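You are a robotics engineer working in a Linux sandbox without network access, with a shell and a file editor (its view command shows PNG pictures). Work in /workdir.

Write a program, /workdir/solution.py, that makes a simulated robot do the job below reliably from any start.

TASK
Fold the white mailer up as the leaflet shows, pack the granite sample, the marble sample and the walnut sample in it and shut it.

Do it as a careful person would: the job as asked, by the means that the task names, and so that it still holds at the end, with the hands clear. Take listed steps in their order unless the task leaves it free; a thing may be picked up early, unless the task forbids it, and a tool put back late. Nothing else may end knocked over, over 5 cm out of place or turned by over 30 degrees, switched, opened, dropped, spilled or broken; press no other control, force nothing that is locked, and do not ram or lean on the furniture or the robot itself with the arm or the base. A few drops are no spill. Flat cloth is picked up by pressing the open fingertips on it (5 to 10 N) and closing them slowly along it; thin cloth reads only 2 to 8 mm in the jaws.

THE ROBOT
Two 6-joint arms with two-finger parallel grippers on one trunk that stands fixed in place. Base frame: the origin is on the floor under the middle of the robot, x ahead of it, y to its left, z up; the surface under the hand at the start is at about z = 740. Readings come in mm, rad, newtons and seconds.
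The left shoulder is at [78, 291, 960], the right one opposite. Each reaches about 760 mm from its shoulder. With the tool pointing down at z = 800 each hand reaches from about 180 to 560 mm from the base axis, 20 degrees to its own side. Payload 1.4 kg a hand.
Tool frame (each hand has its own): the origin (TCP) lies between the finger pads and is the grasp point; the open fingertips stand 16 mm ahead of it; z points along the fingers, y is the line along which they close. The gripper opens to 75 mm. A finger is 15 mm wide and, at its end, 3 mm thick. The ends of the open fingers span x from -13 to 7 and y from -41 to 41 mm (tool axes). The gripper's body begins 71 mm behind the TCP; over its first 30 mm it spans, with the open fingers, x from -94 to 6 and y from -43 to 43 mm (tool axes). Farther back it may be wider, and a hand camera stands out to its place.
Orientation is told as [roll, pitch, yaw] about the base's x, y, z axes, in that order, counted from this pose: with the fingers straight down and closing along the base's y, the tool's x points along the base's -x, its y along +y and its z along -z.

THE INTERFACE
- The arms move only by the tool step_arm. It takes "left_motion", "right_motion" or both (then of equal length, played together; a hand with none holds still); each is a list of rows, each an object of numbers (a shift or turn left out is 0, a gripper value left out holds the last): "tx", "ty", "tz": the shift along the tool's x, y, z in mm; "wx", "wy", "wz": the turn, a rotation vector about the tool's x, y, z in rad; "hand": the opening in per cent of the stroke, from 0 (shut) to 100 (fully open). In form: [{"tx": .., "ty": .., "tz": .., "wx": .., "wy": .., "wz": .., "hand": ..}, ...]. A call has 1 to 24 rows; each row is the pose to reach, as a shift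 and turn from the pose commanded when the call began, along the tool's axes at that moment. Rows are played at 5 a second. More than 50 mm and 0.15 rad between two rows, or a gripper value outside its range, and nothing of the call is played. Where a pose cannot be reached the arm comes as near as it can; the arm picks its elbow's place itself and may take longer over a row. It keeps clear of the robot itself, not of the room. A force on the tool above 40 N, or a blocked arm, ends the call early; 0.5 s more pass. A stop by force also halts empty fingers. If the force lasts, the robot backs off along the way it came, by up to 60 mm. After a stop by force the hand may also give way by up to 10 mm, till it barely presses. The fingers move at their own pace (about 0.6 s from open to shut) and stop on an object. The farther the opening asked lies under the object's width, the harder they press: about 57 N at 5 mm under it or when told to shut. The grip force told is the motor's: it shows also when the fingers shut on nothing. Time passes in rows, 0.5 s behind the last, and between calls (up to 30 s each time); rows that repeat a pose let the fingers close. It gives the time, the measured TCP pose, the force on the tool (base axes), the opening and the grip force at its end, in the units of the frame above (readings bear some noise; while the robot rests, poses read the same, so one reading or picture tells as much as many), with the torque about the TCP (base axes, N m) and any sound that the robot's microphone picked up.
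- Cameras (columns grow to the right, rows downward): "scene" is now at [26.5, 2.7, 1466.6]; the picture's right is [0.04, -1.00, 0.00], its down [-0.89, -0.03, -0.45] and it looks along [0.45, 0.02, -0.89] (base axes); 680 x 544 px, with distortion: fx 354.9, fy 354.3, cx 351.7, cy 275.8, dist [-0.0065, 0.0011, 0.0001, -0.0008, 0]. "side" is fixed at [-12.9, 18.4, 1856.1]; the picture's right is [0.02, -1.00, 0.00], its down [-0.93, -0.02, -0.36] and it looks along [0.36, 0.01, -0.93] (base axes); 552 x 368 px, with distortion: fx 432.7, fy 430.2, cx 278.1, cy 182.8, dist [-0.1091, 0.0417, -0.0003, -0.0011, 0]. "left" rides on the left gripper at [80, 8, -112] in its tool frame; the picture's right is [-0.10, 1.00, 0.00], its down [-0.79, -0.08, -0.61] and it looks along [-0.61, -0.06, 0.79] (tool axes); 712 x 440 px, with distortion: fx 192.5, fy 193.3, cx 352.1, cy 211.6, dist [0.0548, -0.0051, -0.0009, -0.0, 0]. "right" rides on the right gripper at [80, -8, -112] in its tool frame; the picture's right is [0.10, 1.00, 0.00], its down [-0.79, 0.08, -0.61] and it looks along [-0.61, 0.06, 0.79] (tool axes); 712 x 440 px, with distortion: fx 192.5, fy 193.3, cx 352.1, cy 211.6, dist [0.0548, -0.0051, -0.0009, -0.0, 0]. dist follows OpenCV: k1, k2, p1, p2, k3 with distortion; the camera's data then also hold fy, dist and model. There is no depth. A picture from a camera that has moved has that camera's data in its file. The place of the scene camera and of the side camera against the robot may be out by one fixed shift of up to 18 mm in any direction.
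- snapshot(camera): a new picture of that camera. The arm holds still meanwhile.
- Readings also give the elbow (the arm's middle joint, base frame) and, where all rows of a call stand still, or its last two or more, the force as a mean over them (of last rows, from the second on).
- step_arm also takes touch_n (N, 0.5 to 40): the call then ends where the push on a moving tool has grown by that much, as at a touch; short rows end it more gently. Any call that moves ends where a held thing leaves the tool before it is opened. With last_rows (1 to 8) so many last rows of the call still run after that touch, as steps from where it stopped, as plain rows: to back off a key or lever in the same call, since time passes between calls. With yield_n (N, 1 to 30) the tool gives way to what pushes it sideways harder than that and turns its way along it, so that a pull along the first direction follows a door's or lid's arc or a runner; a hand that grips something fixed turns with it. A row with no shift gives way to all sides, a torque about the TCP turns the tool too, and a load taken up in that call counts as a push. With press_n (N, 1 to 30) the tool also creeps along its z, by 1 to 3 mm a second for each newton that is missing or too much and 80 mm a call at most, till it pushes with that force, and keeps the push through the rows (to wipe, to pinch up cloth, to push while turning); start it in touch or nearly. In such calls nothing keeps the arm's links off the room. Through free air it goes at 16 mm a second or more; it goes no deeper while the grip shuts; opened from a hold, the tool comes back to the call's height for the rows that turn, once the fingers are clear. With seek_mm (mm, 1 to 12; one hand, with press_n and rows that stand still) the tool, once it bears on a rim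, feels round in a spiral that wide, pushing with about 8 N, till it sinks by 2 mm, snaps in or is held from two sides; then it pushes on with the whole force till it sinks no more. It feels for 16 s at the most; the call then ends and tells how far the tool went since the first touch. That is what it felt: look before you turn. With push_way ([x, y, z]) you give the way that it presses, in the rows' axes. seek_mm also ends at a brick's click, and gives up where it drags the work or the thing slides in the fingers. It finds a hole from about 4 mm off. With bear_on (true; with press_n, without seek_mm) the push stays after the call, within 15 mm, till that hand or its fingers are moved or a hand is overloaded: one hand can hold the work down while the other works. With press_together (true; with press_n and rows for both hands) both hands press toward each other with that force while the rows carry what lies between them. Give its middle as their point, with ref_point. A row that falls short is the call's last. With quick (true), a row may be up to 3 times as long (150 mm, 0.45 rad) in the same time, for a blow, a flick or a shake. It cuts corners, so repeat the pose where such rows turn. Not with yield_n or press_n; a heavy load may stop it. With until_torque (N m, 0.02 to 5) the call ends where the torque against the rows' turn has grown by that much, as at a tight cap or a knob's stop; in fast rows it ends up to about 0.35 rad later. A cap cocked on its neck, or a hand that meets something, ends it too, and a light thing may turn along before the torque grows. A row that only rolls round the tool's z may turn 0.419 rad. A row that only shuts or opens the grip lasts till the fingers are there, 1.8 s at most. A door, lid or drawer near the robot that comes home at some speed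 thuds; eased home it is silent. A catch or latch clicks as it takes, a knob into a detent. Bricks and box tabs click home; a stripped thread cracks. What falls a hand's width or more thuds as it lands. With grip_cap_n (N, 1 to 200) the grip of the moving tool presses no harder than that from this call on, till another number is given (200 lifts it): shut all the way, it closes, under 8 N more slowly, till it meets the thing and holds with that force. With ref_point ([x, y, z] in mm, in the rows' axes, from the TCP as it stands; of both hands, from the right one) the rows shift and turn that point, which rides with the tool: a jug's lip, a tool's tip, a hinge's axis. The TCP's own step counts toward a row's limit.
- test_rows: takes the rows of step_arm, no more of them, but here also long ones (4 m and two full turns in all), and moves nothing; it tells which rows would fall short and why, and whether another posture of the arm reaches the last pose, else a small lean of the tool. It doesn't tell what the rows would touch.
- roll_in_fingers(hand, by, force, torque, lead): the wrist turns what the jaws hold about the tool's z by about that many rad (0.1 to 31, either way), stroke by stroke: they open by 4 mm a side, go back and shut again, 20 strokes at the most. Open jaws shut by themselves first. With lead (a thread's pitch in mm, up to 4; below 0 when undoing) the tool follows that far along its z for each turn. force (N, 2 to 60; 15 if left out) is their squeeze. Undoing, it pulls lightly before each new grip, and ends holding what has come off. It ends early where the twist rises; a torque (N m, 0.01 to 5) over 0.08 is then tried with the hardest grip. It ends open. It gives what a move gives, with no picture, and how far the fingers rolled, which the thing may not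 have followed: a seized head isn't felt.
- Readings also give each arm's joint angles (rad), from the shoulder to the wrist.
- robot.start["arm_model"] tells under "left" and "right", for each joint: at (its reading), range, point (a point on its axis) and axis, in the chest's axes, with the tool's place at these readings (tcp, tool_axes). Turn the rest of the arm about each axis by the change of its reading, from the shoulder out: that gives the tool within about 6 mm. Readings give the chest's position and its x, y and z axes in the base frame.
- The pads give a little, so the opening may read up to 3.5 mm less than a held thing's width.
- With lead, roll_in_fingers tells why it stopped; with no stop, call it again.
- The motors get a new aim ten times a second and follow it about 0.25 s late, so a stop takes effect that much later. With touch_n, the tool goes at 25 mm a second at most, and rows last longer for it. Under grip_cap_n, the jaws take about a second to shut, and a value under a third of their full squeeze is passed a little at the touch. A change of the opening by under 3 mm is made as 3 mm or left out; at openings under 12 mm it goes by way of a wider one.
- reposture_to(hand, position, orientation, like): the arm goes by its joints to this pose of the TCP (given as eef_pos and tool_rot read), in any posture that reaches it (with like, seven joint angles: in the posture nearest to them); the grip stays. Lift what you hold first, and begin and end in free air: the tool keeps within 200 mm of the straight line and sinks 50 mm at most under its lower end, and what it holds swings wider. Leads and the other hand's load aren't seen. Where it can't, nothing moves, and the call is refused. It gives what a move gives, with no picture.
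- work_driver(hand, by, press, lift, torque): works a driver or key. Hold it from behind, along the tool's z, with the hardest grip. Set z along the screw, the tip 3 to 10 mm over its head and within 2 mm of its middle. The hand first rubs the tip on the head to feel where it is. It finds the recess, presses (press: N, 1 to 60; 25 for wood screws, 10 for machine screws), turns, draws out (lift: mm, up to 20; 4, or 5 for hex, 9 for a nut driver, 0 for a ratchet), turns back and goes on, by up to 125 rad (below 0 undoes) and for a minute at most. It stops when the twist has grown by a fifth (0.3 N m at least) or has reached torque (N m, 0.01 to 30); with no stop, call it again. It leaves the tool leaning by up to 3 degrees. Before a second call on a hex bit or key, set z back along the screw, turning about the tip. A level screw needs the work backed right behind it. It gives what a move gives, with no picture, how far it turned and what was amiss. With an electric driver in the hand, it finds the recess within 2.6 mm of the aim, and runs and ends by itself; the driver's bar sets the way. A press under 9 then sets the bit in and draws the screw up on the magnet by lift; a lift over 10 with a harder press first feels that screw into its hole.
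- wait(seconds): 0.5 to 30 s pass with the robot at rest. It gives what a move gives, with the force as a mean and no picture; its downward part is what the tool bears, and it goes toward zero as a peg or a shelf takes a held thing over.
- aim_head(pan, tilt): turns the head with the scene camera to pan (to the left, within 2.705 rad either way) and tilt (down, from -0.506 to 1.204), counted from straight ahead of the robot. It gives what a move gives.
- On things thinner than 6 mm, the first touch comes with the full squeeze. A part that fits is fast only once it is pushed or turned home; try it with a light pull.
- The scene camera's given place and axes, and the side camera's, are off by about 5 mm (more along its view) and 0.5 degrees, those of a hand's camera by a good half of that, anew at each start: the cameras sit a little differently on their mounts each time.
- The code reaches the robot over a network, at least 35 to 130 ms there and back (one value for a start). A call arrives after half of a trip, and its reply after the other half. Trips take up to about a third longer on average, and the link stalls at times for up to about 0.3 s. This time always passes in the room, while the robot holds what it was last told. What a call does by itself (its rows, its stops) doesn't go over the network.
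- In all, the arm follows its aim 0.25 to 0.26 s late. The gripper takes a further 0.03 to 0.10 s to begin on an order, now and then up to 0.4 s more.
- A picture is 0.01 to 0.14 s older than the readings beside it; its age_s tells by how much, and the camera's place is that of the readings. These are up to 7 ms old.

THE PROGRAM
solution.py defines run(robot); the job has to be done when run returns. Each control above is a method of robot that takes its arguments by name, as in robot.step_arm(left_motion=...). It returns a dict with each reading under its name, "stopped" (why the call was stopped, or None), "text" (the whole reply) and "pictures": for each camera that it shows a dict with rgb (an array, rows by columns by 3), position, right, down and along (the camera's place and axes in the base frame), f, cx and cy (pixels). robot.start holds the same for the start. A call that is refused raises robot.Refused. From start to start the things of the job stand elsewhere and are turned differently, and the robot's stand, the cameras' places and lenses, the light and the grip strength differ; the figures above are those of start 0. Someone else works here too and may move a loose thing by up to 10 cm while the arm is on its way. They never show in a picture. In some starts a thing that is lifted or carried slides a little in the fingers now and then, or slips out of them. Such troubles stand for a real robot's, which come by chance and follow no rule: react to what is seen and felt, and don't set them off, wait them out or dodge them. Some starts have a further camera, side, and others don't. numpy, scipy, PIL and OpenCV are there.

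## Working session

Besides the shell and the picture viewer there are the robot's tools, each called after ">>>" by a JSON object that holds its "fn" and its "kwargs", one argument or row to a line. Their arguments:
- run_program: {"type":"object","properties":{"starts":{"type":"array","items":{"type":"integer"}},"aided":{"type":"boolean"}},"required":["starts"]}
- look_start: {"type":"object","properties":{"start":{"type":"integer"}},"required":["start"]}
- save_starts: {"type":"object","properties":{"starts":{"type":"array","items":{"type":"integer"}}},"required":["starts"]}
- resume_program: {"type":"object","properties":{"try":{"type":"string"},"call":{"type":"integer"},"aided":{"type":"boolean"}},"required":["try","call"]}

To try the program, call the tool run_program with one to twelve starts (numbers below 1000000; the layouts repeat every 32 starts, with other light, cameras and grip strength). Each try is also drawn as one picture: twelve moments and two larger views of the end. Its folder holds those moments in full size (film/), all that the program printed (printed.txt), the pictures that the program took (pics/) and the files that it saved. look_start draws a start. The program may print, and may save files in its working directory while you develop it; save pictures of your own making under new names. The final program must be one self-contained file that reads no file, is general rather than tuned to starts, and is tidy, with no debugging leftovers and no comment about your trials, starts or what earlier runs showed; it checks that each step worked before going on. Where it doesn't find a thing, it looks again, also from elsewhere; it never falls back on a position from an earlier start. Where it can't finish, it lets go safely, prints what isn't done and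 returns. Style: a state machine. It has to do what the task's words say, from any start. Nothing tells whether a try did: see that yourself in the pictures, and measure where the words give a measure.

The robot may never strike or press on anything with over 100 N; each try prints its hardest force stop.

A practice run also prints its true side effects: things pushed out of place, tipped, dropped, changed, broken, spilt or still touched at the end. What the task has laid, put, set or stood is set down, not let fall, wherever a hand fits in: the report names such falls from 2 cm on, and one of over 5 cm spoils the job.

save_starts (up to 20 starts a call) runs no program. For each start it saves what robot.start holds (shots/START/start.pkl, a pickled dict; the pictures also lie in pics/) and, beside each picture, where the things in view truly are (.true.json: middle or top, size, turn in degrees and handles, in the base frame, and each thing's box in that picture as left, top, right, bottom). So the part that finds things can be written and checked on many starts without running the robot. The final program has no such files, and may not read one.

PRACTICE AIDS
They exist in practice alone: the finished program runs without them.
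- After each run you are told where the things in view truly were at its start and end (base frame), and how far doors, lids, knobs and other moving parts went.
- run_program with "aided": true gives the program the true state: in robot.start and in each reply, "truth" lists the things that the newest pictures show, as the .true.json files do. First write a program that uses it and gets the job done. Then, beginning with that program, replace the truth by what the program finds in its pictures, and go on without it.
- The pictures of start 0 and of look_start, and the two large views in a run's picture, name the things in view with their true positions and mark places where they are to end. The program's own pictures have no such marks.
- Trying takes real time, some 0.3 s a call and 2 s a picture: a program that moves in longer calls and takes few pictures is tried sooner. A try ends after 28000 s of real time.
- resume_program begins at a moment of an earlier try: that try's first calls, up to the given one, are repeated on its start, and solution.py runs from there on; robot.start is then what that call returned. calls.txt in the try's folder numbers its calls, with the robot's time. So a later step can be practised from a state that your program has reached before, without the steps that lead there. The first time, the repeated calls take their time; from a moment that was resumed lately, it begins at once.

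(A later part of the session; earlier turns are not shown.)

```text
truly, at the end (base frame, mm): white mailer middle [372.0, -11.0, 742.0], turned -91.0 degrees; granite sample middle [373.0, 40.0, 752.0], turned -91.0 degrees; white mailer inside top [376.0, -11.0, 743.0], turned -91.0 degrees; marble sample middle [372.0, -11.0, 752.0], turned 88.0 degrees; walnut sample middle [374.0, -63.0, 752.0], turned 89.0 degrees; white mailer right wall top middle [371.0, -116.0, 804.0], turned to 91.0 degrees (shut 90.0, open 0.0); white mailer left wall top middle [373.0, 94.0, 804.0], turned to 94.9 degrees (shut 90.0, open 0.0); white mailer right outer wall middle [371.0, -120.0, 773.0], turned to 89.6 degrees (shut 90.0, open 0.0); white mailer right back ear middle [404.0, -116.0, 771.0], turned to 89.6 degrees (shut 90.0, open 0.0); white mailer left outer wall middle [373.0, 98.0, 773.0], turned to 89.6 degrees (shut 90.0, open 0.0); white mailer right inner wall middle [371.0, -112.0, 773.0], turned to 88.3 degrees (shut 90.0, open 0.0); white mailer left back ear middle [406.0, 94.0, 771.0], turned to 89.6 degrees (shut 90.0, open 0.0); white mailer right lid wing middle [371.0, -106.0, 779.0], turned to 93.7 degrees (shut 90.0, open 0.0); white mailer left inner wall middle [373.0, 91.0, 773.0], turned to 85.5 degrees (shut 90.0, open 0.0); white mailer left lid wing middle [373.0, 84.0, 779.0], turned to 95.0 degrees (shut 90.0, open 0.0); white mailer right front ear middle [336.0, -116.0, 772.0], turned to 89.5 degrees (shut 90.0, open 0.0)
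truly, parts that move: white mailer left front ear turns from 90 (shut) to 0 (open) degrees: -0 at the start, -73.6 to 157.7 on the way, 89.5 at the end; white mailer front wall turns from 90 (shut) to 0 (open) degrees: 0 at the start, 0 to 159.6 on the way, 89.2 at the end; white mailer left outer wall turns from 90 (shut) to 0 (open) degrees: 0 at the start, -0.1 to 90.5 on the way, 89.6 at the end; white mailer left wall top turns from 90 (shut) to 0 (open) degrees: 0 at the start, 0 to 99.1 on the way, 94.9 at the end; white mailer left inner wall turns from 90 (shut) to 0 (open) degrees: 0 at the start, 0 to 107.4 on the way, 85.5 at the end; white mailer right front ear turns from 90 (shut) to 0 (open) degrees: -0 at the start, -73.6 to 157.8 on the way, 89.5 at the end; white mailer left back ear turns from 90 (shut) to 0 (open) degrees: 0 at the start, -50.5 to 157.6 on the way, 89.6 at the end; white mailer back wall turns from 90 (shut) to 0 (open) degrees: -0 at the start, -0 to 153.8 on the way, 91.2 at the end

start 28: the program ran to its end; ended at 1206 s after 656 calls; force stops 0; side effects: none; picture: runs/095_start28/film.png
truly, at the start (base frame, mm): white mailer middle [458.0, 41.0, 741.0], turned -127.0 degrees; granite sample middle [495.0, 356.0, 749.0], turned -2.0 degrees; white mailer inside top [461.0, 39.0, 743.0], turned -127.0 degrees; marble sample middle [638.0, 280.0, 749.0], turned -136.0 degrees; walnut sample middle [489.0, -296.0, 749.0], turned 127.0 degrees; white mailer right inner wall middle [331.0, -125.0, 741.0], turned to 0.0 degrees (shut 90.0, open 0.0); white mailer right wall top middle [352.0, -98.0, 741.0], turned to 0.0 degrees (shut 90.0, open 0.0); white mailer right outer wall middle [373.0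, -70.0, 741.0], turned to 0.0 degrees (shut 90.0, open 0.0); white mailer right front ear middle [305.0, -9.0, 741.0], turned to -0.0 degrees (shut 90.0, open 0.0); white mailer right back ear middle [451.0, -120.0, 741.0], turned to 0.0 degrees (shut 90.0, open 0.0); white mailer front wall middle [384.0, 97.0, 741.0], turned to 0.0 degrees (shut 90.0, open 0.0); white mailer right lid wing middle [532.0, -167.0, 741.0], turned to 0.0 degrees (shut 90.0, open 0.0); white mailer back wall middle [532.0, -16.0, 741.0], turned to -0.0 degrees (shut 90.0, open 0.0); white mailer lid middle [605.0, -71.0, 741.0], turned to -0.0 degrees (shut 90.0, open 0.0); white mailer left front ear middle [465.0, 202.0, 741.0], turned to -0.0 degrees (shut 90.0, open 0.0); white mailer left outer wall middle [543.0, 152.0, 741.0], turned to 0.0 degrees (shut 90.0, open 0.0)
truly, at the end (base frame, mm): white mailer middle [384.0, -7.0, 741.0], turned -90.0 degrees; granite sample middle [383.0, 50.0, 752.0], turned 90.0 degrees; white mailer inside top [388.0, -7.0, 743.0], turned -90.0 degrees; marble sample middle [390.0, -1.0, 752.0], turned -90.0 degrees; walnut sample middle [387.0, -54.0, 752.0], turned 90.0 degrees; white mailer left wall top middle [384.0, 98.0, 804.0], turned to 94.9 degrees (shut 90.0, open 0.0); white mailer right wall top middle [384.0, -112.0, 805.0], turned to 88.6 degrees (shut 90.0, open 0.0); white mailer left outer wall middle [384.0, 101.0, 773.0], turned to 89.6 degrees (shut 90.0, open 0.0); white mailer right outer wall middle [384.0, -116.0, 773.0], turned to 89.6 degrees (shut 90.0, open 0.0); white mailer left back ear middle [417.0, 98.0, 771.0], turned to 89.6 degrees (shut 90.0, open 0.0); white mailer left inner wall middle [384.0, 95.0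, 773.0], turned to 85.5 degrees (shut 90.0, open 0.0); white mailer left lid wing middle [384.0, 88.0, 779.0], turned to 94.1 degrees (shut 90.0, open 0.0); white mailer right back ear middle [417.0, -112.0, 771.0], turned to 89.6 degrees (shut 90.0, open 0.0); white mailer right inner wall middle [384.0, -109.0, 774.0], turned to 90.8 degrees (shut 90.0, open 0.0); white mailer left front ear middle [349.0, 98.0, 772.0], turned to 89.5 degrees (shut 90.0, open 0.0); white mailer right lid wing middle [384.0, -102.0, 779.0], turned to 95.0 degrees (shut 90.0, open 0.0)
truly, parts that move: white mailer right inner wall turns from 90 (shut) to 0 (open) degrees: 0 at the start, 0 to 108.8 on the way, 90.8 at the end; white mailer right wall top turns from 90 (shut) to 0 (open) degrees: 0 at the start, 0 to 98.7 on the way, 88.6 at the end; white mailer right outer wall turns from 90 (shut) to 0 (open) degrees: 0 at the start, 0 to 90.2 on the way, 89.6 at the end; white mailer right front ear turns from 90 (shut) to 0 (open) degrees: -0 at the start, -71.5 to 157.9 on the way, 89.5 at the end; white mailer right back ear turns from 90 (shut) to 0 (open) degrees: 0 at the start, -46.4 to 156 on the way, 89.6 at the end; white mailer front wall turns from 90 (shut) to 0 (open) degrees: 0 at the start, 0 to 158.9 on the way, 89.2 at the end; white mailer right lid wing turns from 90 (shut) to 0 (open) degrees: 0 at the start, -34.8 to 160.5 on the way, 95 at the end; white mailer back wall turns from 90 (shut) to 0 (open) degrees: -0 at the start, -0 to 152.7 on the way, 91.2 at the end

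start 29: the program ran to its end; ended at 1180 s after 625 calls; force stops 0; side effects: none; picture: runs/095_start29/film.png
truly, at the start (base frame, mm): white mailer middle [373.0, 30.0, 741.0], turned -151.0 degrees; granite sample middle [238.0, 429.0, 749.0], turned 1.0 degrees; white mailer inside top [375.0, 27.0, 743.0], turned -151.0 degrees; marble sample middle [360.0, 461.0, 749.0], turned 126.0 degrees; walnut sample middle [403.0, -345.0, 749.0], turned -14.0 degrees; white mailer right outer wall middle [251.0, -38.0, 741.0], turned to 0.0 degrees (shut 90.0, open 0.0); white mailer right wall top middle [220.0, -55.0, 741.0], turned to 0.0 degrees (shut 90.0, open 0.0); white mailer right back ear middle [302.0, -115.0, 741.0], turned to 0.0 degrees (shut 90.0, open 0.0); white mailer right inner wall middle [190.0, -72.0, 741.0], turned to 0.0 degrees (shut 90.0, open 0.0); white mailer right front ear middle [213.0, 45.0, 741.0], turned to -0.0 degrees (shut 90.0, open 0.0); white mailer front wall middle [328.0, 111.0, 741.0], turned to 0.0 degrees (shut 90.0, open 0.0); white mailer back wall middle [418.0, -51.0, 741.0], turned to -0.0 degrees (shut 90.0, open 0.0); white mailer left front ear middle [444.0, 175.0, 741.0], turned to -0.0 degrees (shut 90.0, open 0.0); white mailer right lid wing middle [358.0, -190.0, 741.0], turned to 0.0 degrees (shut 90.0, open 0.0); white mailer lid middle [463.0, -131.0, 741.0], turned to -0.0 degrees (shut 90.0, open 0.0); white mailer left outer wall middle [495.0, 99.0, 741.0], turned to 0.0 degrees (shut 90.0, open 0.0)
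truly, at the end (base frame, mm): white mailer middle [384.0, -8.0, 741.0], turned -89.0 degrees; granite sample middle [390.0, 43.0, 752.0], turned -91.0 degrees; white mailer inside top [388.0, -8.0, 743.0], turned -89.0 degrees; marble sample middle [389.0, -6.0, 752.0], turned 90.0 degrees; walnut sample middle [391.0, -59.0, 752.0], turned -89.0 degrees; white mailer right wall top middle [386.0, -113.0, 804.0], turned to 90.7 degrees (shut 90.0, open 0.0); white mailer left wall top middle [382.0, 97.0, 804.0], turned to 93.7 degrees (shut 90.0, open 0.0); white mailer right outer wall middle [386.0, -117.0, 773.0], turned to 89.6 degrees (shut 90.0, open 0.0); white mailer left outer wall middle [382.0, 100.0, 773.0], turned to 89.6 degrees (shut 90.0, open 0.0); white mailer right back ear middle [420.0, -113.0, 771.0], turned to 89.6 degrees (shut 90.0, open 0.0); white mailer right inner wall middle [386.0, -110.0, 773.0], turned to 88.7 degrees (shut 90.0, open 0.0); white mailer left back ear middle [416.0, 97.0, 771.0], turned to 89.6 degrees (shut 90.0, open 0.0); white mailer left inner wall middle [383.0, 93.0, 773.0], turned to 85.7 degrees (shut 90.0, open 0.0); white mailer right lid wing middle [387.0, -102.0, 779.0], turned to 98.7 degrees (shut 90.0, open 0.0); white mailer right front ear middle [352.0, -114.0, 772.0], turned to 89.5 degrees (shut 90.0, open 0.0); white mailer left lid wing middle [383.0, 85.0, 779.0], turned to 98.2 degrees (shut 90.0, open 0.0)
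truly, parts that move: white mailer right outer wall turns from 90 (shut) to 0 (open) degrees: 0 at the start, 0 to 90.4 on the way, 89.6 at the end; white mailer right wall top turns from 90 (shut) to 0 (open) degrees: 0 at the start, 0 to 99.2 on the way, 90.7 at the end; white mailer right back ear turns from 90 (shut) to 0 (open) degrees: 0 at the start, -44.1 to 156.9 on the way, 89.6 at the end; white mailer right inner wall turns from 90 (shut) to 0 (open) degrees: 0 at the start, 0 to 108.7 on the way, 88.7 at the end; white mailer right front ear turns from 90 (shut) to 0 (open) degrees: -0 at the start, -74.5 to 157.5 on the way, 89.5 at the end; white mailer front wall turns from 90 (shut) to 0 (open) degrees: 0 at the start, 0 to 159.9 on the way, 89.4 at the end; white mailer back wall turns from 90 (shut) to 0 (open) degrees: -0 at the start, -0 to 152.1 on the way, 90.8 at the end; white mailer left front ear turns from 90 (shut) to 0 (open) degrees: -0 at the start, -74.5 to 157.4 on the way, 89.5 at the end

start 30: the program ran to its end; ended at 1147 s after 602 calls; force stops 1, the hardest at 40 N; side effects: none; picture: runs/095_start30/film.png
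truly, at the start (base frame, mm): white mailer middle [358.0, 122.0, 741.0], turned -107.0 degrees; granite sample middle [328.0, 468.0, 749.0], turned 168.0 degrees; white mailer inside top [362.0, 121.0, 743.0], turned -107.0 degrees; marble sample middle [423.0, 421.0, 749.0], turned -135.0 degrees; walnut sample middle [462.0, -171.0, 749.0], turned -25.0 degrees; white mailer right outer wall middle [316.0, -11.0, 741.0], turned to 0.0 degrees (shut 90.0, open 0.0); white mailer right front ear middle [231.0, 23.0, 741.0], turned to -0.0 degrees (shut 90.0, open 0.0); white mailer right wall top middle [306.0, -44.0, 741.0], turned to 0.0 degrees (shut 90.0, open 0.0); white mailer right inner wall middle [295.0, -77.0, 741.0], turned to 0.0 degrees (shut 90.0, open 0.0); white mailer right back ear middle [406.0, -31.0, 741.0], turned to 0.0 degrees (shut 90.0, open 0.0); white mailer front wall middle [269.0, 150.0, 741.0], turned to 0.0 degrees (shut 90.0, open 0.0); white mailer back wall middle [447.0, 95.0, 741.0], turned to -0.0 degrees (shut 90.0, open 0.0); white mailer left front ear middle [310.0, 276.0, 741.0], turned to -0.0 degrees (shut 90.0, open 0.0); white mailer right lid wing middle [499.0, -48.0, 741.0], turned to 0.0 degrees (shut 90.0, open 0.0); white mailer left outer wall middle [400.0, 256.0, 741.0], turned to 0.0 degrees (shut 90.0, open 0.0); white mailer left wall top middle [410.0, 289.0, 741.0], turned to 0.0 degrees (shut 90.0, open 0.0)
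truly, at the end (base frame, mm): white mailer middle [377.0, -7.0, 741.0], turned -89.0 degrees; granite sample middle [381.0, 44.0, 752.0], turned 90.0 degrees; white mailer inside top [381.0, -7.0, 743.0], turned -89.0 degrees; marble sample middle [384.0, -7.0, 752.0], turned -91.0 degrees; walnut sample middle [379.0, -59.0, 752.0], turned -90.0 degrees; white mailer left wall top middle [375.0, 98.0, 804.0], turned to 92.9 degrees (shut 90.0, open 0.0); white mailer right wall top middle [379.0, -112.0, 804.0], turned to 92.8 degrees (shut 90.0, open 0.0); white mailer left outer wall middle [375.0, 102.0, 773.0], turned to 89.6 degrees (shut 90.0, open 0.0); white mailer left back ear middle [408.0, 99.0, 771.0], turned to 89.7 degrees (shut 90.0, open 0.0); white mailer left inner wall middle [375.0, 95.0, 773.0], turned to 86.4 degrees (shut 90.0, open 0.0); white mailer right outer wall middle [379.0, -115.0, 773.0], turned to 89.6 degrees (shut 90.0, open 0.0); white mailer left lid wing middle [376.0, 88.0, 779.0], turned to 95.3 degrees (shut 90.0, open 0.0); white mailer right back ear middle [412.0, -111.0, 771.0], turned to 89.6 degrees (shut 90.0, open 0.0); white mailer left front ear middle [341.0, 98.0, 772.0], turned to 89.8 degrees (shut 90.0, open 0.0); white mailer right inner wall middle [378.0, -108.0, 773.0], turned to 86.5 degrees (shut 90.0, open 0.0); white mailer right lid wing middle [379.0, -102.0, 779.0], turned to 94.7 degrees (shut 90.0, open 0.0)
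truly, parts that move: white mailer right outer wall turns from 90 (shut) to 0 (open) degrees: 0 at the start, 0 to 90.1 on the way, 89.6 at the end; white mailer right front ear turns from 90 (shut) to 0 (open) degrees: -0 at the start, -73.6 to 156.9 on the way, 89.5 at the end; white mailer right wall top turns from 90 (shut) to 0 (open) degrees: 0 at the start, 0 to 98.2 on the way, 92.8 at the end; white mailer right inner wall turns from 90 (shut) to 0 (open) degrees: 0 at the start, 0 to 105.1 on the way, 86.5 at the end; white mailer right back ear turns from 90 (shut) to 0 (open) degrees: 0 at the start, -51.5 to 160.2 on the way, 89.6 at the end; white mailer front wall turns from 90 (shut) to 0 (open) degrees: 0 at the start, 0 to 159.6 on the way, 89.2 at the end; white mailer back wall turns from 90 (shut) to 0 (open) degrees: -0 at the start, -0 to 154.1 on the way, 91 at the end; white mailer left front ear turns from 90 (shut) to 0 (open) degrees: -0 at the start, -73.6 to 157.8 on the way, 89.8 at the end

start 31: the program ran to its end; ended at 1517 s after 814 calls; force stops 1, the hardest at 40 N; side effects: none; picture: runs/095_start31/film.png
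truly, at the start (base frame, mm): white mailer middle [445.0, -143.0, 741.0], turned 11.0 degrees; granite sample middle [218.0, 290.0, 749.0], turned -11.0 degrees; white mailer inside top [445.0, -139.0, 743.0], turned 11.0 degrees; marble sample middle [407.0, 291.0, 749.0], turned -123.0 degrees; walnut sample middle [356.0, -466.0, 749.0], turned -179.0 degrees; white mailer left lid wing middle [292.0, 16.0, 741.0], turned to 0.0 degrees (shut 90.0, open 0.0); white mailer left back ear middle [298.0, -79.0, 741.0], turned to 0.0 degrees (shut 90.0, open 0.0); white mailer lid middle [410.0, 38.0, 741.0], turned to -0.0 degrees (shut 90.0, open 0.0); white mailer tuck flap middle [393.0, 124.0, 741.0], turned to -0.0 degrees (shut 90.0, open 0.0); white mailer left front ear middle [333.0, -259.0, 741.0], turned to -0.0 degrees (shut 90.0, open 0.0); white mailer left outer wall middle [308.0, -170.0, 741.0], turned to 0.0 degrees (shut 90.0, open 0.0); white mailer left wall top middle [274.0, -177.0, 741.0], turned to 0.0 degrees (shut 90.0, open 0.0); white mailer left inner wall middle [240.0, -183.0, 741.0], turned to 0.0 degrees (shut 90.0, open 0.0); white mailer back wall middle [427.0, -52.0, 741.0], turned to -0.0 degrees (shut 90.0, open 0.0); white mailer front wall middle [463.0, -234.0, 741.0], turned to 0.0 degrees (shut 90.0, open 0.0); white mailer right lid wing middle [528.0, 62.0, 741.0], turned to 0.0 degrees (shut 90.0, open 0.0)
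truly, at the end (base frame, mm): white mailer middle [379.0, -54.0, 741.0], turned -93.0 degrees; granite sample middle [381.0, -2.0, 752.0], turned -96.0 degrees; white mailer inside top [383.0, -54.0, 743.0], turned -93.0 degrees; marble sample middle [380.0, -52.0, 752.0], turned -94.0 degrees; walnut sample middle [380.0, -105.0, 752.0], turned -93.0 degrees; white mailer left wall top middle [385.0, 51.0, 804.0], turned to 94.9 degrees (shut 90.0, open 0.0); white mailer right wall top middle [374.0, -159.0, 805.0], turned to 85.1 degrees (shut 90.0, open 0.0); white mailer left outer wall middle [385.0, 54.0, 773.0], turned to 89.6 degrees (shut 90.0, open 0.0); white mailer left back ear middle [418.0, 49.0, 771.0], turned to 89.6 degrees (shut 90.0, open 0.0); white mailer left inner wall middle [385.0, 48.0, 773.0], turned to 85.5 degrees (shut 90.0, open 0.0); white mailer left lid wing middle [385.0, 41.0, 779.0], turned to 95.2 degrees (shut 90.0, open 0.0); white mailer right back ear middle [407.0, -161.0, 771.0], turned to 89.6 degrees (shut 90.0, open 0.0); white mailer right outer wall middle [373.0, -163.0, 773.0], turned to 89.6 degrees (shut 90.0, open 0.0); white mailer left front ear middle [351.0, 53.0, 772.0], turned to 89.5 degrees (shut 90.0, open 0.0); white mailer right inner wall middle [374.0, -155.0, 774.0], turned to 94.2 degrees (shut 90.0, open 0.0); white mailer right lid wing middle [375.0, -150.0, 779.0], turned to 93.9 degrees (shut 90.0, open 0.0)
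truly, parts that move: white mailer left lid wing turns from 90 (shut) to 0 (open) degrees: 0 at the start, 0 to 160.8 on the way, 95.2 at the end; white mailer left back ear turns from 90 (shut) to 0 (open) degrees: 0 at the start, -49.4 to 158.4 on the way, 89.6 at the end; white mailer lid turns from 90 (shut) to 0 (open) degrees: -0 at the start, -22.1 to 91.1 on the way, 91.1 at the end; white mailer tuck flap turns from 90 (shut) to 0 (open) degrees: -0 at the start, -0.1 to 111.3 on the way, 88.5 at the end; white mailer left front ear turns from 90 (shut) to 0 (open) degrees: -0 at the start, -74.2 to 157.2 on the way, 89.5 at the end; white mailer left outer wall turns from 90 (shut) to 0 (open) degrees: 0 at the start, -0.1 to 90.4 on the way, 89.6 at the end; white mailer left wall top turns from 90 (shut) to 0 (open) degrees: 0 at the start, 0 to 99.1 on the way, 94.9 at the end; white mailer left inner wall turns from 90 (shut) to 0 (open) degrees: 0 at the start, 0 to 105.7 on the way, 85.5 at the end
left side: a move ended early: out of reach
left side: a move ended early: out of reach
left side: a move ended early: out of reach
```

```bash
cd /workdir
ls runs/095_start25 runs/095_start25/film; grep -n -i "short" runs/095_start25/calls.txt | head -20; head -5 runs/095_start25/calls.txt | cut -c1-400
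```

```text
runs/095_start25:
calls.txt
film
film.png
pics
printed.txt
solution.py

runs/095_start25/film:
00_0s.png
01_100s.png
02_282s.png
03_412s.png
04_613s.png
05_705s.png
06_797s.png
07_907s.png
08_992s.png
09_1052s.png
10_1101s.png
11_1142s.png
1 5.4 s step_arm
2 6.2 s step_arm
3 7.5 s aim_head
4 7.7 s snapshot
5 9.8 s snapshot
```

View /workdir/runs/095_start24/film.png

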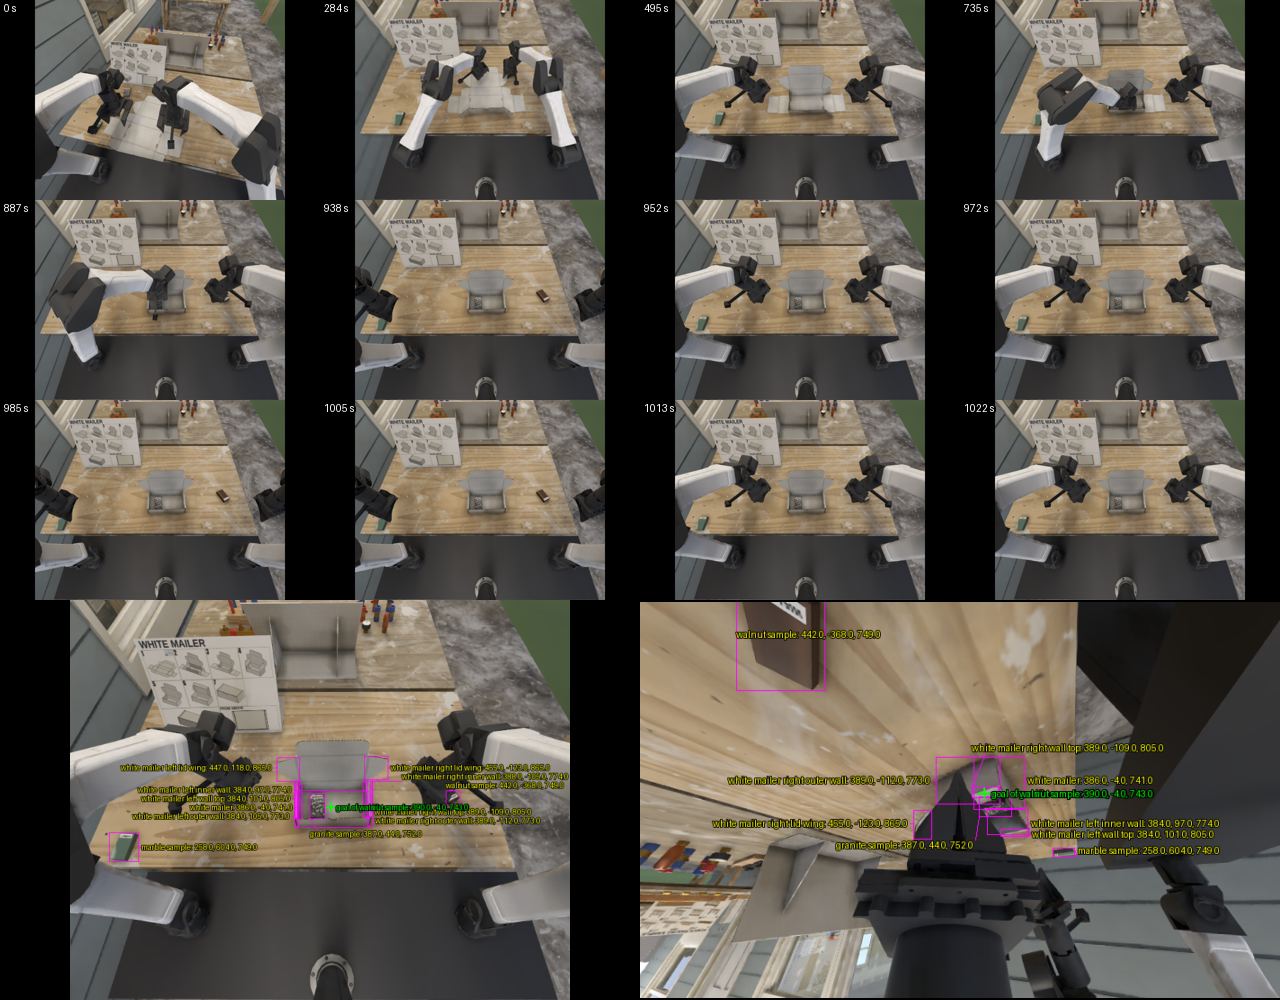

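View /workdir/runs/095_start25/film.png

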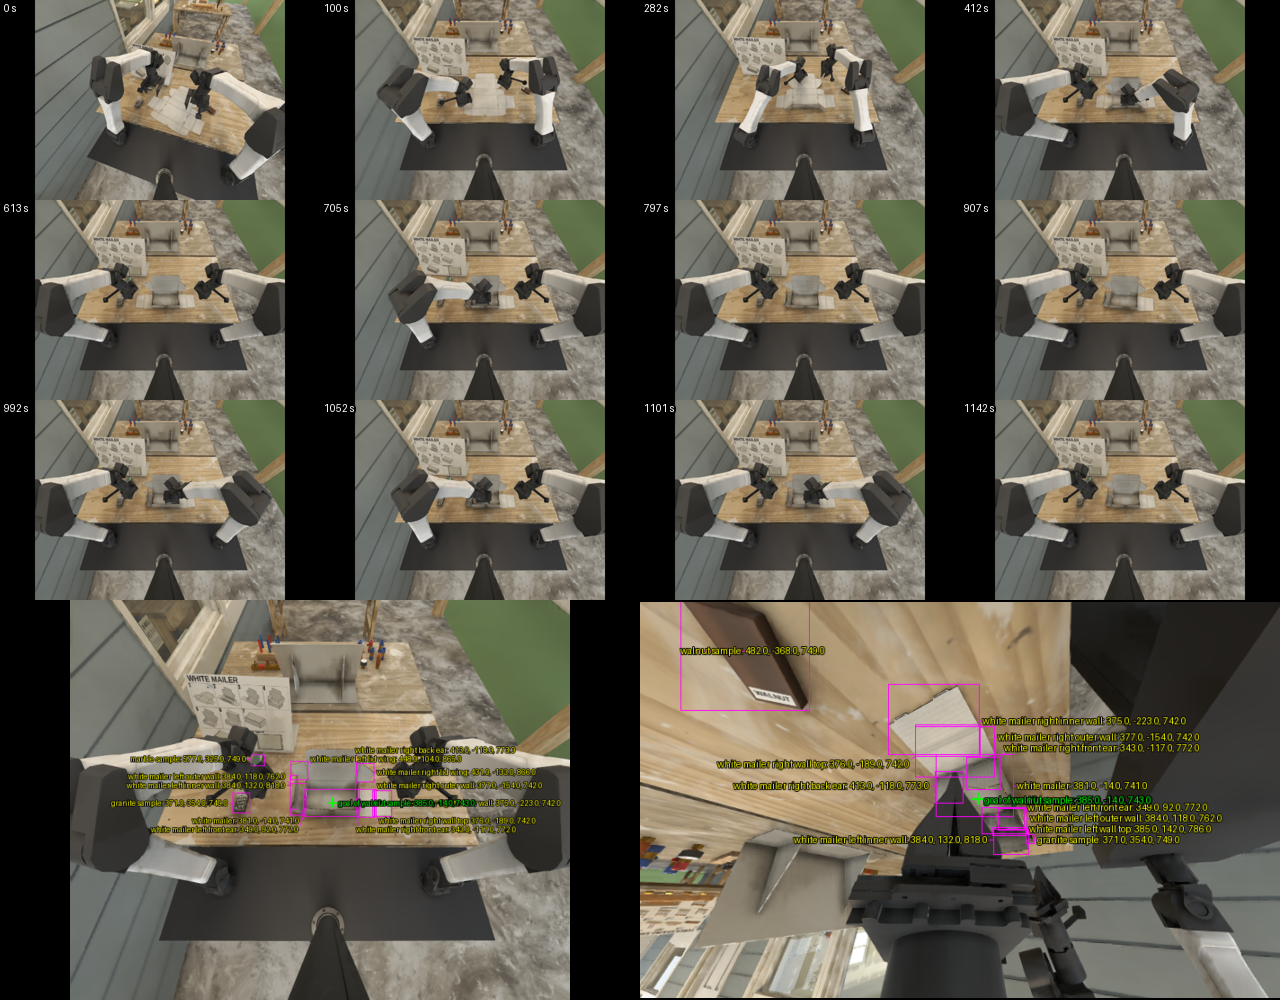

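```bash
cd /workdir; awk '$2>690 && $2<800' runs/095_start25/calls.txt | tr '\n' ';'; echo; cat dev/lib/x_dev.py; cat dev/mk.sh; cat dev/res.py
```

```text
359 704.5 s step_arm;360 704.6 s snapshot;361 706.1 s step_arm;362 708.1 s step_arm;363 708.2 s snapshot;364 708.3 s snapshot;365 711.2 s step_arm;366 712.9 s step_arm;367 713.7 s step_arm;368 715.3 s step_arm;369 717.9 s wait;370 720.5 s step_arm;371 725.2 s step_arm;372 727.8 s step_arm;373 729.8 s step_arm;374 732.4 s wait;375 735.2 s step_arm;376 740.0 s step_arm;377 743.1 s step_arm;378 744.9 s step_arm;379 747.3 s step_arm;380 747.4 s snapshot;381 747.5 s snapshot;382 747.6 s snapshot;383 754.7 s step_arm;384 754.8 s snapshot;385 756.3 s step_arm;386 758.3 s step_arm;387 758.4 s snapshot;388 758.5 s snapshot;389 762.1 s step_arm;390 764.5 s step_arm;391 765.3 s step_arm;392 769.4 s step_arm;393 772.2 s step_arm;394 774.0 s step_arm;395 776.1 s step_arm;396 777.6 s step_arm;397 778.4 s step_arm;398 779.2 s step_arm;399 780.4 s step_arm;400 781.7 s step_arm;401 784.1 s step_arm;402 784.9 s reposture_to;403 786.4 s step_arm;404 787.2 s step_arm;405 788.5 s step_arm;406 790.1 s step_arm;407 792.9 s step_arm;408 793.7 s reposture_to;409 796.7 s step_arm;410 796.8 s snapshot;411 796.9 s snapshot;412 797.1 s snapshot;


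import base64, sys, pickle, time, zlib, traceback
np.set_printoptions(precision=1,suppress=True,linewidth=200)
TN={'front wall':'front','back wall':'back','lid':'lid','tuck flap':'tuck'}
for e in('left ','right '): TN.update({e+'front ear':e+'front ear',e+'back ear':e+'back ear',e+'outer wall':e+'outer',e+'wall top':e+'top',e+'inner wall':e+'inner',e+'lid wing':e+'wing'})
def short(n): return ''.join(w[0] for w in n.split()) if ' ' in n else n
RESUME=None; STOP=None; PICS=[]; SAVES={}; D=type('D',(),dict(n=0,truth={},job=None,clock=0,t0=time.time()))
def say(*a):
    with open('log.txt','a') as f: print(f'[{D.n}]',*a,file=f)
class Proxy:
    def __init__(s,r,start): s.r=r; s.start=start; s.Refused=r.Refused
    def __getattr__(s,k):
        def call(**kw):
            D.n+=1; r=getattr(s.r,k)(**kw); D.clock=r.get('clock',D.clock)
            if k=='snapshot': D.truth.update({t['name']:t for t in r.get('truth') or []})
            else:
                extra=[l for l in r['text'].split('\n') if l.strip() and (':' not in l or not l.startswith(('left_','right_','left joints','right joints','clock','chest','head','stops so')))]
                if extra: say('   !',k,str(extra)[:230])
                TRACE.append((D.n,k,{x:r.get(x) for x in r if x.startswith(('left_','right_'))},[(a.aim,a.trim) for a in D.job.rig.arms]))
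                if MARGIN and k=='step_arm': margin(s.r,r)
                if PEEK and D.n>=PEEK[0] and k=='step_arm': peek(r)
            return r
        return call
TRACE=[]; PEEK=None; MARGIN=False; LOW={}
def margin(robot,r):
    rig=D.job.rig; rig.take(r); a,b=rig.arms; d=b.read[0]-a.read[0]
    if np.linalg.norm(d)>300: return
    f=sys._getframe(); where=''
    while f:
        if f.f_code.co_name not in('margin','call','play','move','swing','<listcomp>','settle') and not where: where=f'{f.f_code.co_name}:{f.f_lineno}'
        f=f.f_back
    D.n+=1; t=robot.test_rows(left_motion=[dict(zip(('tx','ty','tz'),map(float,a.read[1].T@vec(0,-k,0)))) for k in range(3,25,3)])['text']
    m=re.search(r'row (\d+)[^;]*other arm',t)
    if m: say('   MARGIN',where,3*int(m[1])-3)
def peek(r):
    job=D.job; job.rig.take(r); D.truth={}; f=sys._getframe(); where=''
    while f:
        if f.f_code.co_name not in('peek','call','play','move','swing','<listcomp>') and not where: where=f'{f.f_code.co_name}:{f.f_lineno}'
        f=f.f_back
    for c in PEEK[1]: job.rig.picture(getattr(job.rig,c,None))
    h=getattr(job,PEEK[2]); T={TN[k[13:]]:t['now'] for k,t in D.truth.items() if k[13:] in TN}; c=D.truth.get('white mailer')
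    say('     ',where,h.place,(h.arm.force@h.axes).round().astype(int),f'g{h.arm.gap:.0f}',*[f'{short(k)}={v:.1f}' for k,v in T.items() if short(k) in PEEK[3].split()],c['centre'][:2]+[c['yaw']] if c else '')
def plain(v):
    if isinstance(v,Mailer): return ('M',v.pose.tolist(),{k:float(x) for k,x in v.folds.items()})
    if isinstance(v,Step): return ('St',[plain(x) for x in v])
    if isinstance(v,Sample): return ('Sa',v.p.tolist(),float(v.yaw))
    if isinstance(v,np.ndarray): return ('A',v.tolist())
    if isinstance(v,dict): return {k:plain(x) for k,x in v.items()}
    if isinstance(v,(list,tuple)): return ('L',[plain(x) for x in v])
    return v.item() if isinstance(v,np.generic) else v
def rich(v):
    if isinstance(v,dict): return {k:rich(x) for k,x in v.items()}
    if not isinstance(v,tuple): return v
    return {'M':lambda:Mailer(*v[1],v[2]),'St':lambda:Step(*map(rich,v[1])),'Sa':lambda:Sample(vec(*v[1]),v[2]),'A':lambda:np.array(v[1]),'L':lambda:[rich(x) for x in v[1]]}[v[0]]()
def state_of(job,bench=True):
    r=job.rig
    return plain(dict(mailer=job.mailer,station=job.station,samples=job.samples,packed=job.packed,clicks=dict(job.clicks),tries=dict(job.tries),finished=list(job.finished),head=r.head_terms,
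        reply={k:v for k,v in r.reply.items() if k not in('pictures','truth')},arms=[dict(terms=a.terms,trim=a.trim,command=a.command,aim=a.aim) for a in r.arms],
        bench=(job.bench.front,np.minimum(job.bench.distances,250).astype(np.uint8).tobytes()) if job.bench and bench else None))
def restore(job,s):
    for k in('mailer','station','samples','packed'): setattr(job,k,s[k])
    job.clicks=Counter({k+'side'*k.endswith(' '):v for k,v in s.get('clicks',{}).items()}); job.tries=Counter(s['tries']); job.finished=set(s['finished']); job.rig.head_terms[:]=s['head']; job.rig.take(s['reply'])
    for a,d in zip(job.rig.arms,s['arms']): a.terms[:]=d['terms']; a.trim=d['trim']; a.command=tuple(d['command']); a.aim=d['aim']
    if s['bench']: job.bench=Bench.__new__(Bench); job.bench.front=s['bench'][0]; job.bench.distances=np.frombuffer(s['bench'][1],np.uint8).reshape(len(MAP_X),-1).astype(np.float32)
def _picture(self,arm=None):
    cam=arm.name if arm else 'scene'; c=self.robot.snapshot(camera=cam)['pictures'][cam]; d=dict(c)
    d['png']=cv2.imencode('.jpg',d.pop('rgb')[:,:,::-1],[cv2.IMWRITE_JPEG_QUALITY,96,cv2.IMWRITE_JPEG_SAMPLING_FACTOR,cv2.IMWRITE_JPEG_SAMPLING_FACTOR_444])[1]
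    PICS.append(dict(cam=cam,pic=d,n=D.n,state=state_of(D.job,False),truth=dict(D.truth))); return Picture(c,self,arm)
def report(job):
    m=job.mailer
    if m is None: return ''
    T={TN[k[13:]]:t['now'] for k,t in D.truth.items() if k[13:] in TN and 'now' in t}; c=D.truth.get('white mailer')
    s=f"{m.pose}"+(f"/{vec(*c['centre'][:2],c['yaw'])}" if c else '')
    for k,v in m.folds.items():
        t=T.get(k,v)
        if max(abs(v),abs(t))>3 and not(k.split()[-1] in('outer','top','inner','ear') and abs(v-90)<3.5 and abs(t-90)<3.5): s+=f' {short(k)}={v:.0f}'+(f'/{t:.0f}' if k in T else '')
    return s
def samples_text(job):
    s=''
    for k in SAMPLES:
        t=D.truth.get(k+' sample'); e=job.samples.get(k)
        s+=f' {k[:3]}='+(f'{vec(*e.p[:2],e.yaw).round()}' if e else f'in{job.packed[k][:2].round()}' if k in job.packed else '?')+(f"/{vec(*t['centre'],(t['yaw']+90)%180).round()}" if t else '')
    return s
def save():
    pickle.dump(dict(pics=PICS,saves=SAVES,trace=[plain(t) for t in TRACE]),open('log.pkl','wb'))
def instrument():
    global perform,track,locate_sample
    Rig.picture=_picture; _perform,_track,_locate,_let=perform,track,locate_sample,Job.let_go
    def perform(job,name):
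        SAVES[D.n]=name,state_of(job)
        if name==STOP: raise Trouble('STOP')
        say('>>>',name,job.tries[name] or '',f't={D.clock:.0f} real={time.time()-D.t0:.0f}')
        try: _perform(job,name)
        finally: save()
        say('   =',report(job),samples_text(job) if name.split()[0] in('find','clear','pack') else '')
    def track(pictures,mailer,doubts):
        old=mailer.changed(); share=_track(pictures,mailer,doubts); d=mailer.distance_from(old)
        if share<.8 or d>3: say(f'   track {len(pictures)} share {share:.2f} moved {d:.1f}',mailer.pose)
        return share
    def locate_sample(pictures,mailer,kind,near,reach=30):
        s,sure=_locate(pictures,mailer,kind,near,reach); t=D.truth.get(kind+' sample')
        if reach!=30: say('   locate',kind,vec(*s.p[:2],s.yaw),f'{sure:.2f}',vec(*t['centre'],(t['yaw']+90)%180) if t else '')
        return s,sure
    def let_go(job):
        say('   TROUBLE',traceback.format_exc().strip().split('\n')[-1],[l.split(', in ')[-1]+l.split(',')[1][5:] for l in traceback.format_exc().split('\n') if ', in ' in l][2:5]); _let(job)
    Job.let_go=let_go
def run(robot):
    instrument(); name='survey'; s=None
    if RESUME: D.n,name,s=pickle.loads(zlib.decompress(base64.b64decode(RESUME))); s=rich(s)
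    job=D.job=Job(Proxy(robot,s['reply'] if s else robot.start))
    if s: restore(job,s)
    try:
        if 'begin' in globals(): name=begin(job,name)
        while name and job.tries[name]<STATES[name].tries:
            perform(job,name); name=next_state(job,name)
    except (Trouble,robot.Refused) as t: say('END',t)
    except Exception: say(traceback.format_exc())
    SAVES[D.n]=name,state_of(job); save(); say('FINISHED' if not name else 'STOPPED at '+name,f't={D.clock:.0f} real={time.time()-D.t0:.0f}'); print('end',name,dict(job.tries-Counter(list(STATES))))
#!/bin/bash
# mk.sh [extra files]: dev build; mk.sh final: the final program
cd /workdir/dev
if [ "$1" = final ]; then cat lib/[a-w]_*.py > ../solution.py; else cat lib/[a-w]_*.py lib/x_dev.py "$@" > ../solution.py; fi
python3 -m py_compile ../solution.py
# res.py RUNDIR CALL [STOPSTATE] [extra.py]: dev build that resumes there
import sys,pickle,zlib,base64,os,glob
d=glob.glob(f'/workdir/runs/{sys.argv[1]}*')[0]; n=int(sys.argv[2]); name,s=pickle.load(open(d+'/log.pkl','rb'))['saves'][n]
open('/tmp/res_.py','w').write(f"RESUME={base64.b64encode(zlib.compress(pickle.dumps((n,name,s))))!r}\nSTOP={(sys.argv[3] if len(sys.argv)>3 else None)!r}\n")
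os.system('/workdir/dev/mk.sh /tmp/res_.py '+' '.join(sys.argv[4:])); print(os.path.basename(d),n,name)
```

```bash
cd /workdir/dev; cat > /tmp/m.py <<'EOF'
MARGIN=True
_margin=margin
def margin(robot,r):
    if D.job.tries['square walls']: _margin(robot,r)
STOP='pack granite'
EOF
./mk.sh /tmp/m.py; cat off.py | head -80
```

```text
# offline kinematic + clearance check: python3 dev/off.py x y yaw [clear]
exec(open('/workdir/dev/L.py').read())
from scipy.spatial import cKDTree
def cloud(g,side):
    P=[];tag=[]
    for s in range(0,72,6):
        xb=np.interp(s,[0,51,71],[-6,-50,-90]); t=np.interp(s,[0,26,71],[2,9,22])
        for x in np.linspace(xb,6,max(2,int((6-xb)/10))):
            for sg in(1,-1): P+= [(x,sg*(g/2+t),-s),(x,sg*g/2,-s)]; tag+=['tip' if s<25 else 'finger']*2
    for s in(87,102,117):
        for x in np.linspace(-94,6,8):
            for y in np.linspace(-43,43,7): P.append((x,y,-s)); tag.append('body')
    for s in range(125,220,15):
        for a in range(0,360,30): r=32 if s<160 else 42; P.append((-44+r*cosd(a),r*sind(a),-s)); tag.append('motor')
    for d in np.array(np.meshgrid(*[[-1,0,1]]*3)).reshape(3,-1).T: P.append(vec(80,8*side,-132)+d*16); tag.append('cam')
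    for t in np.linspace(0,1,6): P.append(vec(-10,0,-150)*t+vec(70,8*side,-140)*(1-t)); tag.append('cam')
    return np.array(P),np.array(tag)
GRID={}
for n,(par,cr,way,poly) in PANELS.items():
    c=np.array(poly,np.float32); lo,hi=c.min(0),c.max(0)
    g=[(x,y,1.5) for x in np.arange(lo[0],hi[0]+1,4) for y in np.arange(lo[1],hi[1]+1,4) if cv2.pointPolygonTest(c,(float(x),float(y)),False)>=0]
    GRID[n]=np.array(g+[(*p,1.5) for p in poly])
class Fake:
    Refused=RuntimeError
    def __init__(s,clear=False,st=0):
        st=start(st); s.worst={}; s.clear=clear; s.low=[]; s.trees=None,None
        s.pose={n:(vec(*st[n+'_eef_pos']),Rotation.from_euler('xyz',st[n+'_tool_rot']).as_matrix()@DOWN) for n in('left','right')}; s.gap=dict(left=75,right=75)
        s.start=s.reply(); s.rows=0; s.calls=0; s.mingap=0
    def reply(s):
        r=dict(stopped=None,text='',clock=0)
        for n,(p,R) in s.pose.items():
            q=inverse(1 if n=='left' else -1,p,R)
            r.update({n+'_eef_pos':list(p),n+'_tool_rot':list(Rotation.from_matrix(R@DOWN.T).as_euler('xyz')),n+'_joint angles':list(np.insert(q,2,0)),n+'_contact_force':[0,0,0],n+'_finger_gap':s.gap[n],n+'_finger_force':0})
        return r
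    def note(s,k,v):
        if v<s.worst.get(k,1e9): s.worst[k]=v
    def check(s,moving,free):
        C={}
        for n,(p,R) in s.pose.items():
            side=1 if n=='left' else -1; q=inverse(side,p,R); s.note(n[0]+' joint%d'%np.minimum(q-JOINT_LOW,JOINT_HIGH-q).argmin(),joint_room(q)*100); s.note(n[0]+' keepout',body_room(side,q)); s.note(n[0]+' bend',(q[2]-.24)*100)
            if not s.clear: continue
            pts=forward(side,q)[2]; P,tag=cloud(s.gap[n],side); P=(P+TIP)@R.T+p
            for i,j,r in((2,3,38),(3,4,42)):
                ax=unit(pts[j]-pts[i]); u=unit(cross(ax,EZ+.01)); v=cross(ax,u)
                Q=[pts[i]+(pts[j]-pts[i])*t+r*(u*cosd(b)+v*sind(b)) for t in np.linspace(0,1.1,14 if i==2 else 5) for b in range(0,360,40)]
                P=np.vstack([P,Q]); tag=np.concatenate([tag,['arm']*len(Q)])
            C[n]=P,tag; s.note(n[0]+' table',P[(tag!='tip')&(tag!='finger'),2].min()-740); s.low.append(P[P[:,2]<740+26])
        def links(n):
            p,R=s.pose[n]; side=1 if n=='left' else -1; pts=forward(side,inverse(side,p,R))[2]; t=np.linspace(0,1,12)[:,None]
            return np.vstack([a+(b-a)*t for a,b in((pts[2],pts[3]),(pts[3],pts[4]),(pts[4],p+R@[-44,0,-120]))])
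        s.note('links',cdist(links('left'),links('right')).min()-130)
        if not s.clear: return
        s.note('hands',cKDTree(C['left'][0]).query(C['right'][0])[0].min())
        box=s.job.mailer; key=str((box.pose,box.folds))
        if s.trees[0]!=key: s.trees=key,{pn:cKDTree(box.points(pn,g)) for pn,g in GRID.items()}
        for pn,T in s.trees[1].items():
            for n in moving:
                P,tag=C[n]
                if not free: P,tag=P[(tag!='tip')&(tag!='finger')],tag[(tag!='tip')&(tag!='finger')]
                d=T.query(P,distance_upper_bound=30)[0]
                if d.min()<(12 if free else 6): s.note(f'{"SWING " if free else ""}{n[0]}.{tag[d.argmin()]}~{short(pn)}',d.min())
    def step_arm(s,**k):
        f=sys._getframe(); free=False
        while f: free|=f.f_code.co_name=='swing'; f=f.f_back
        base=dict(s.pose); N=len(k.get('left_motion') or k['right_motion']); s.rows+=N; s.calls+=1
        for i in range(N):
            for n in s.pose:
                if n+'_motion' in k:
                    r=k[n+'_motion'][i]; p,R=base[n]; s.pose[n]=p+R@[r['tx'],r['ty'],r['tz']],R@rot([r['wx'],r['wy'],r['wz']]); s.gap[n]=max(r['hand']*.75,s.mingap)
            if i%2==0 or i==N-1: s.check([n for n in s.pose if n+'_motion' in k],free)
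        return s.reply()
    def wait(s,seconds): return s.reply()
    def reposture_to(s,**k): return s.reply()
    def report(s):
        out=[f'{k}={v:.0f}' for k,v in s.worst.items() if v<(5 if 'joint' in k else 8 if 'keep' in k else 30 if 'links' in k else 15)]; s.worst={}; return ' '.join(out)
_scoop=Flap.scoop
Flap.scoop=lambda *a:_scoop(*a) or True
def fake_job(x,y,yaw,clear=False,st=0):
    f=Fake(clear,st); job=f.job=Job(f); job.mailer=Mailer(x,y,yaw); job.station=Mailer(x,y,-90)
    job.confirm=lambda *a:None; job.clicks=Counter(); job.rig.picture=lambda a=None:None
```

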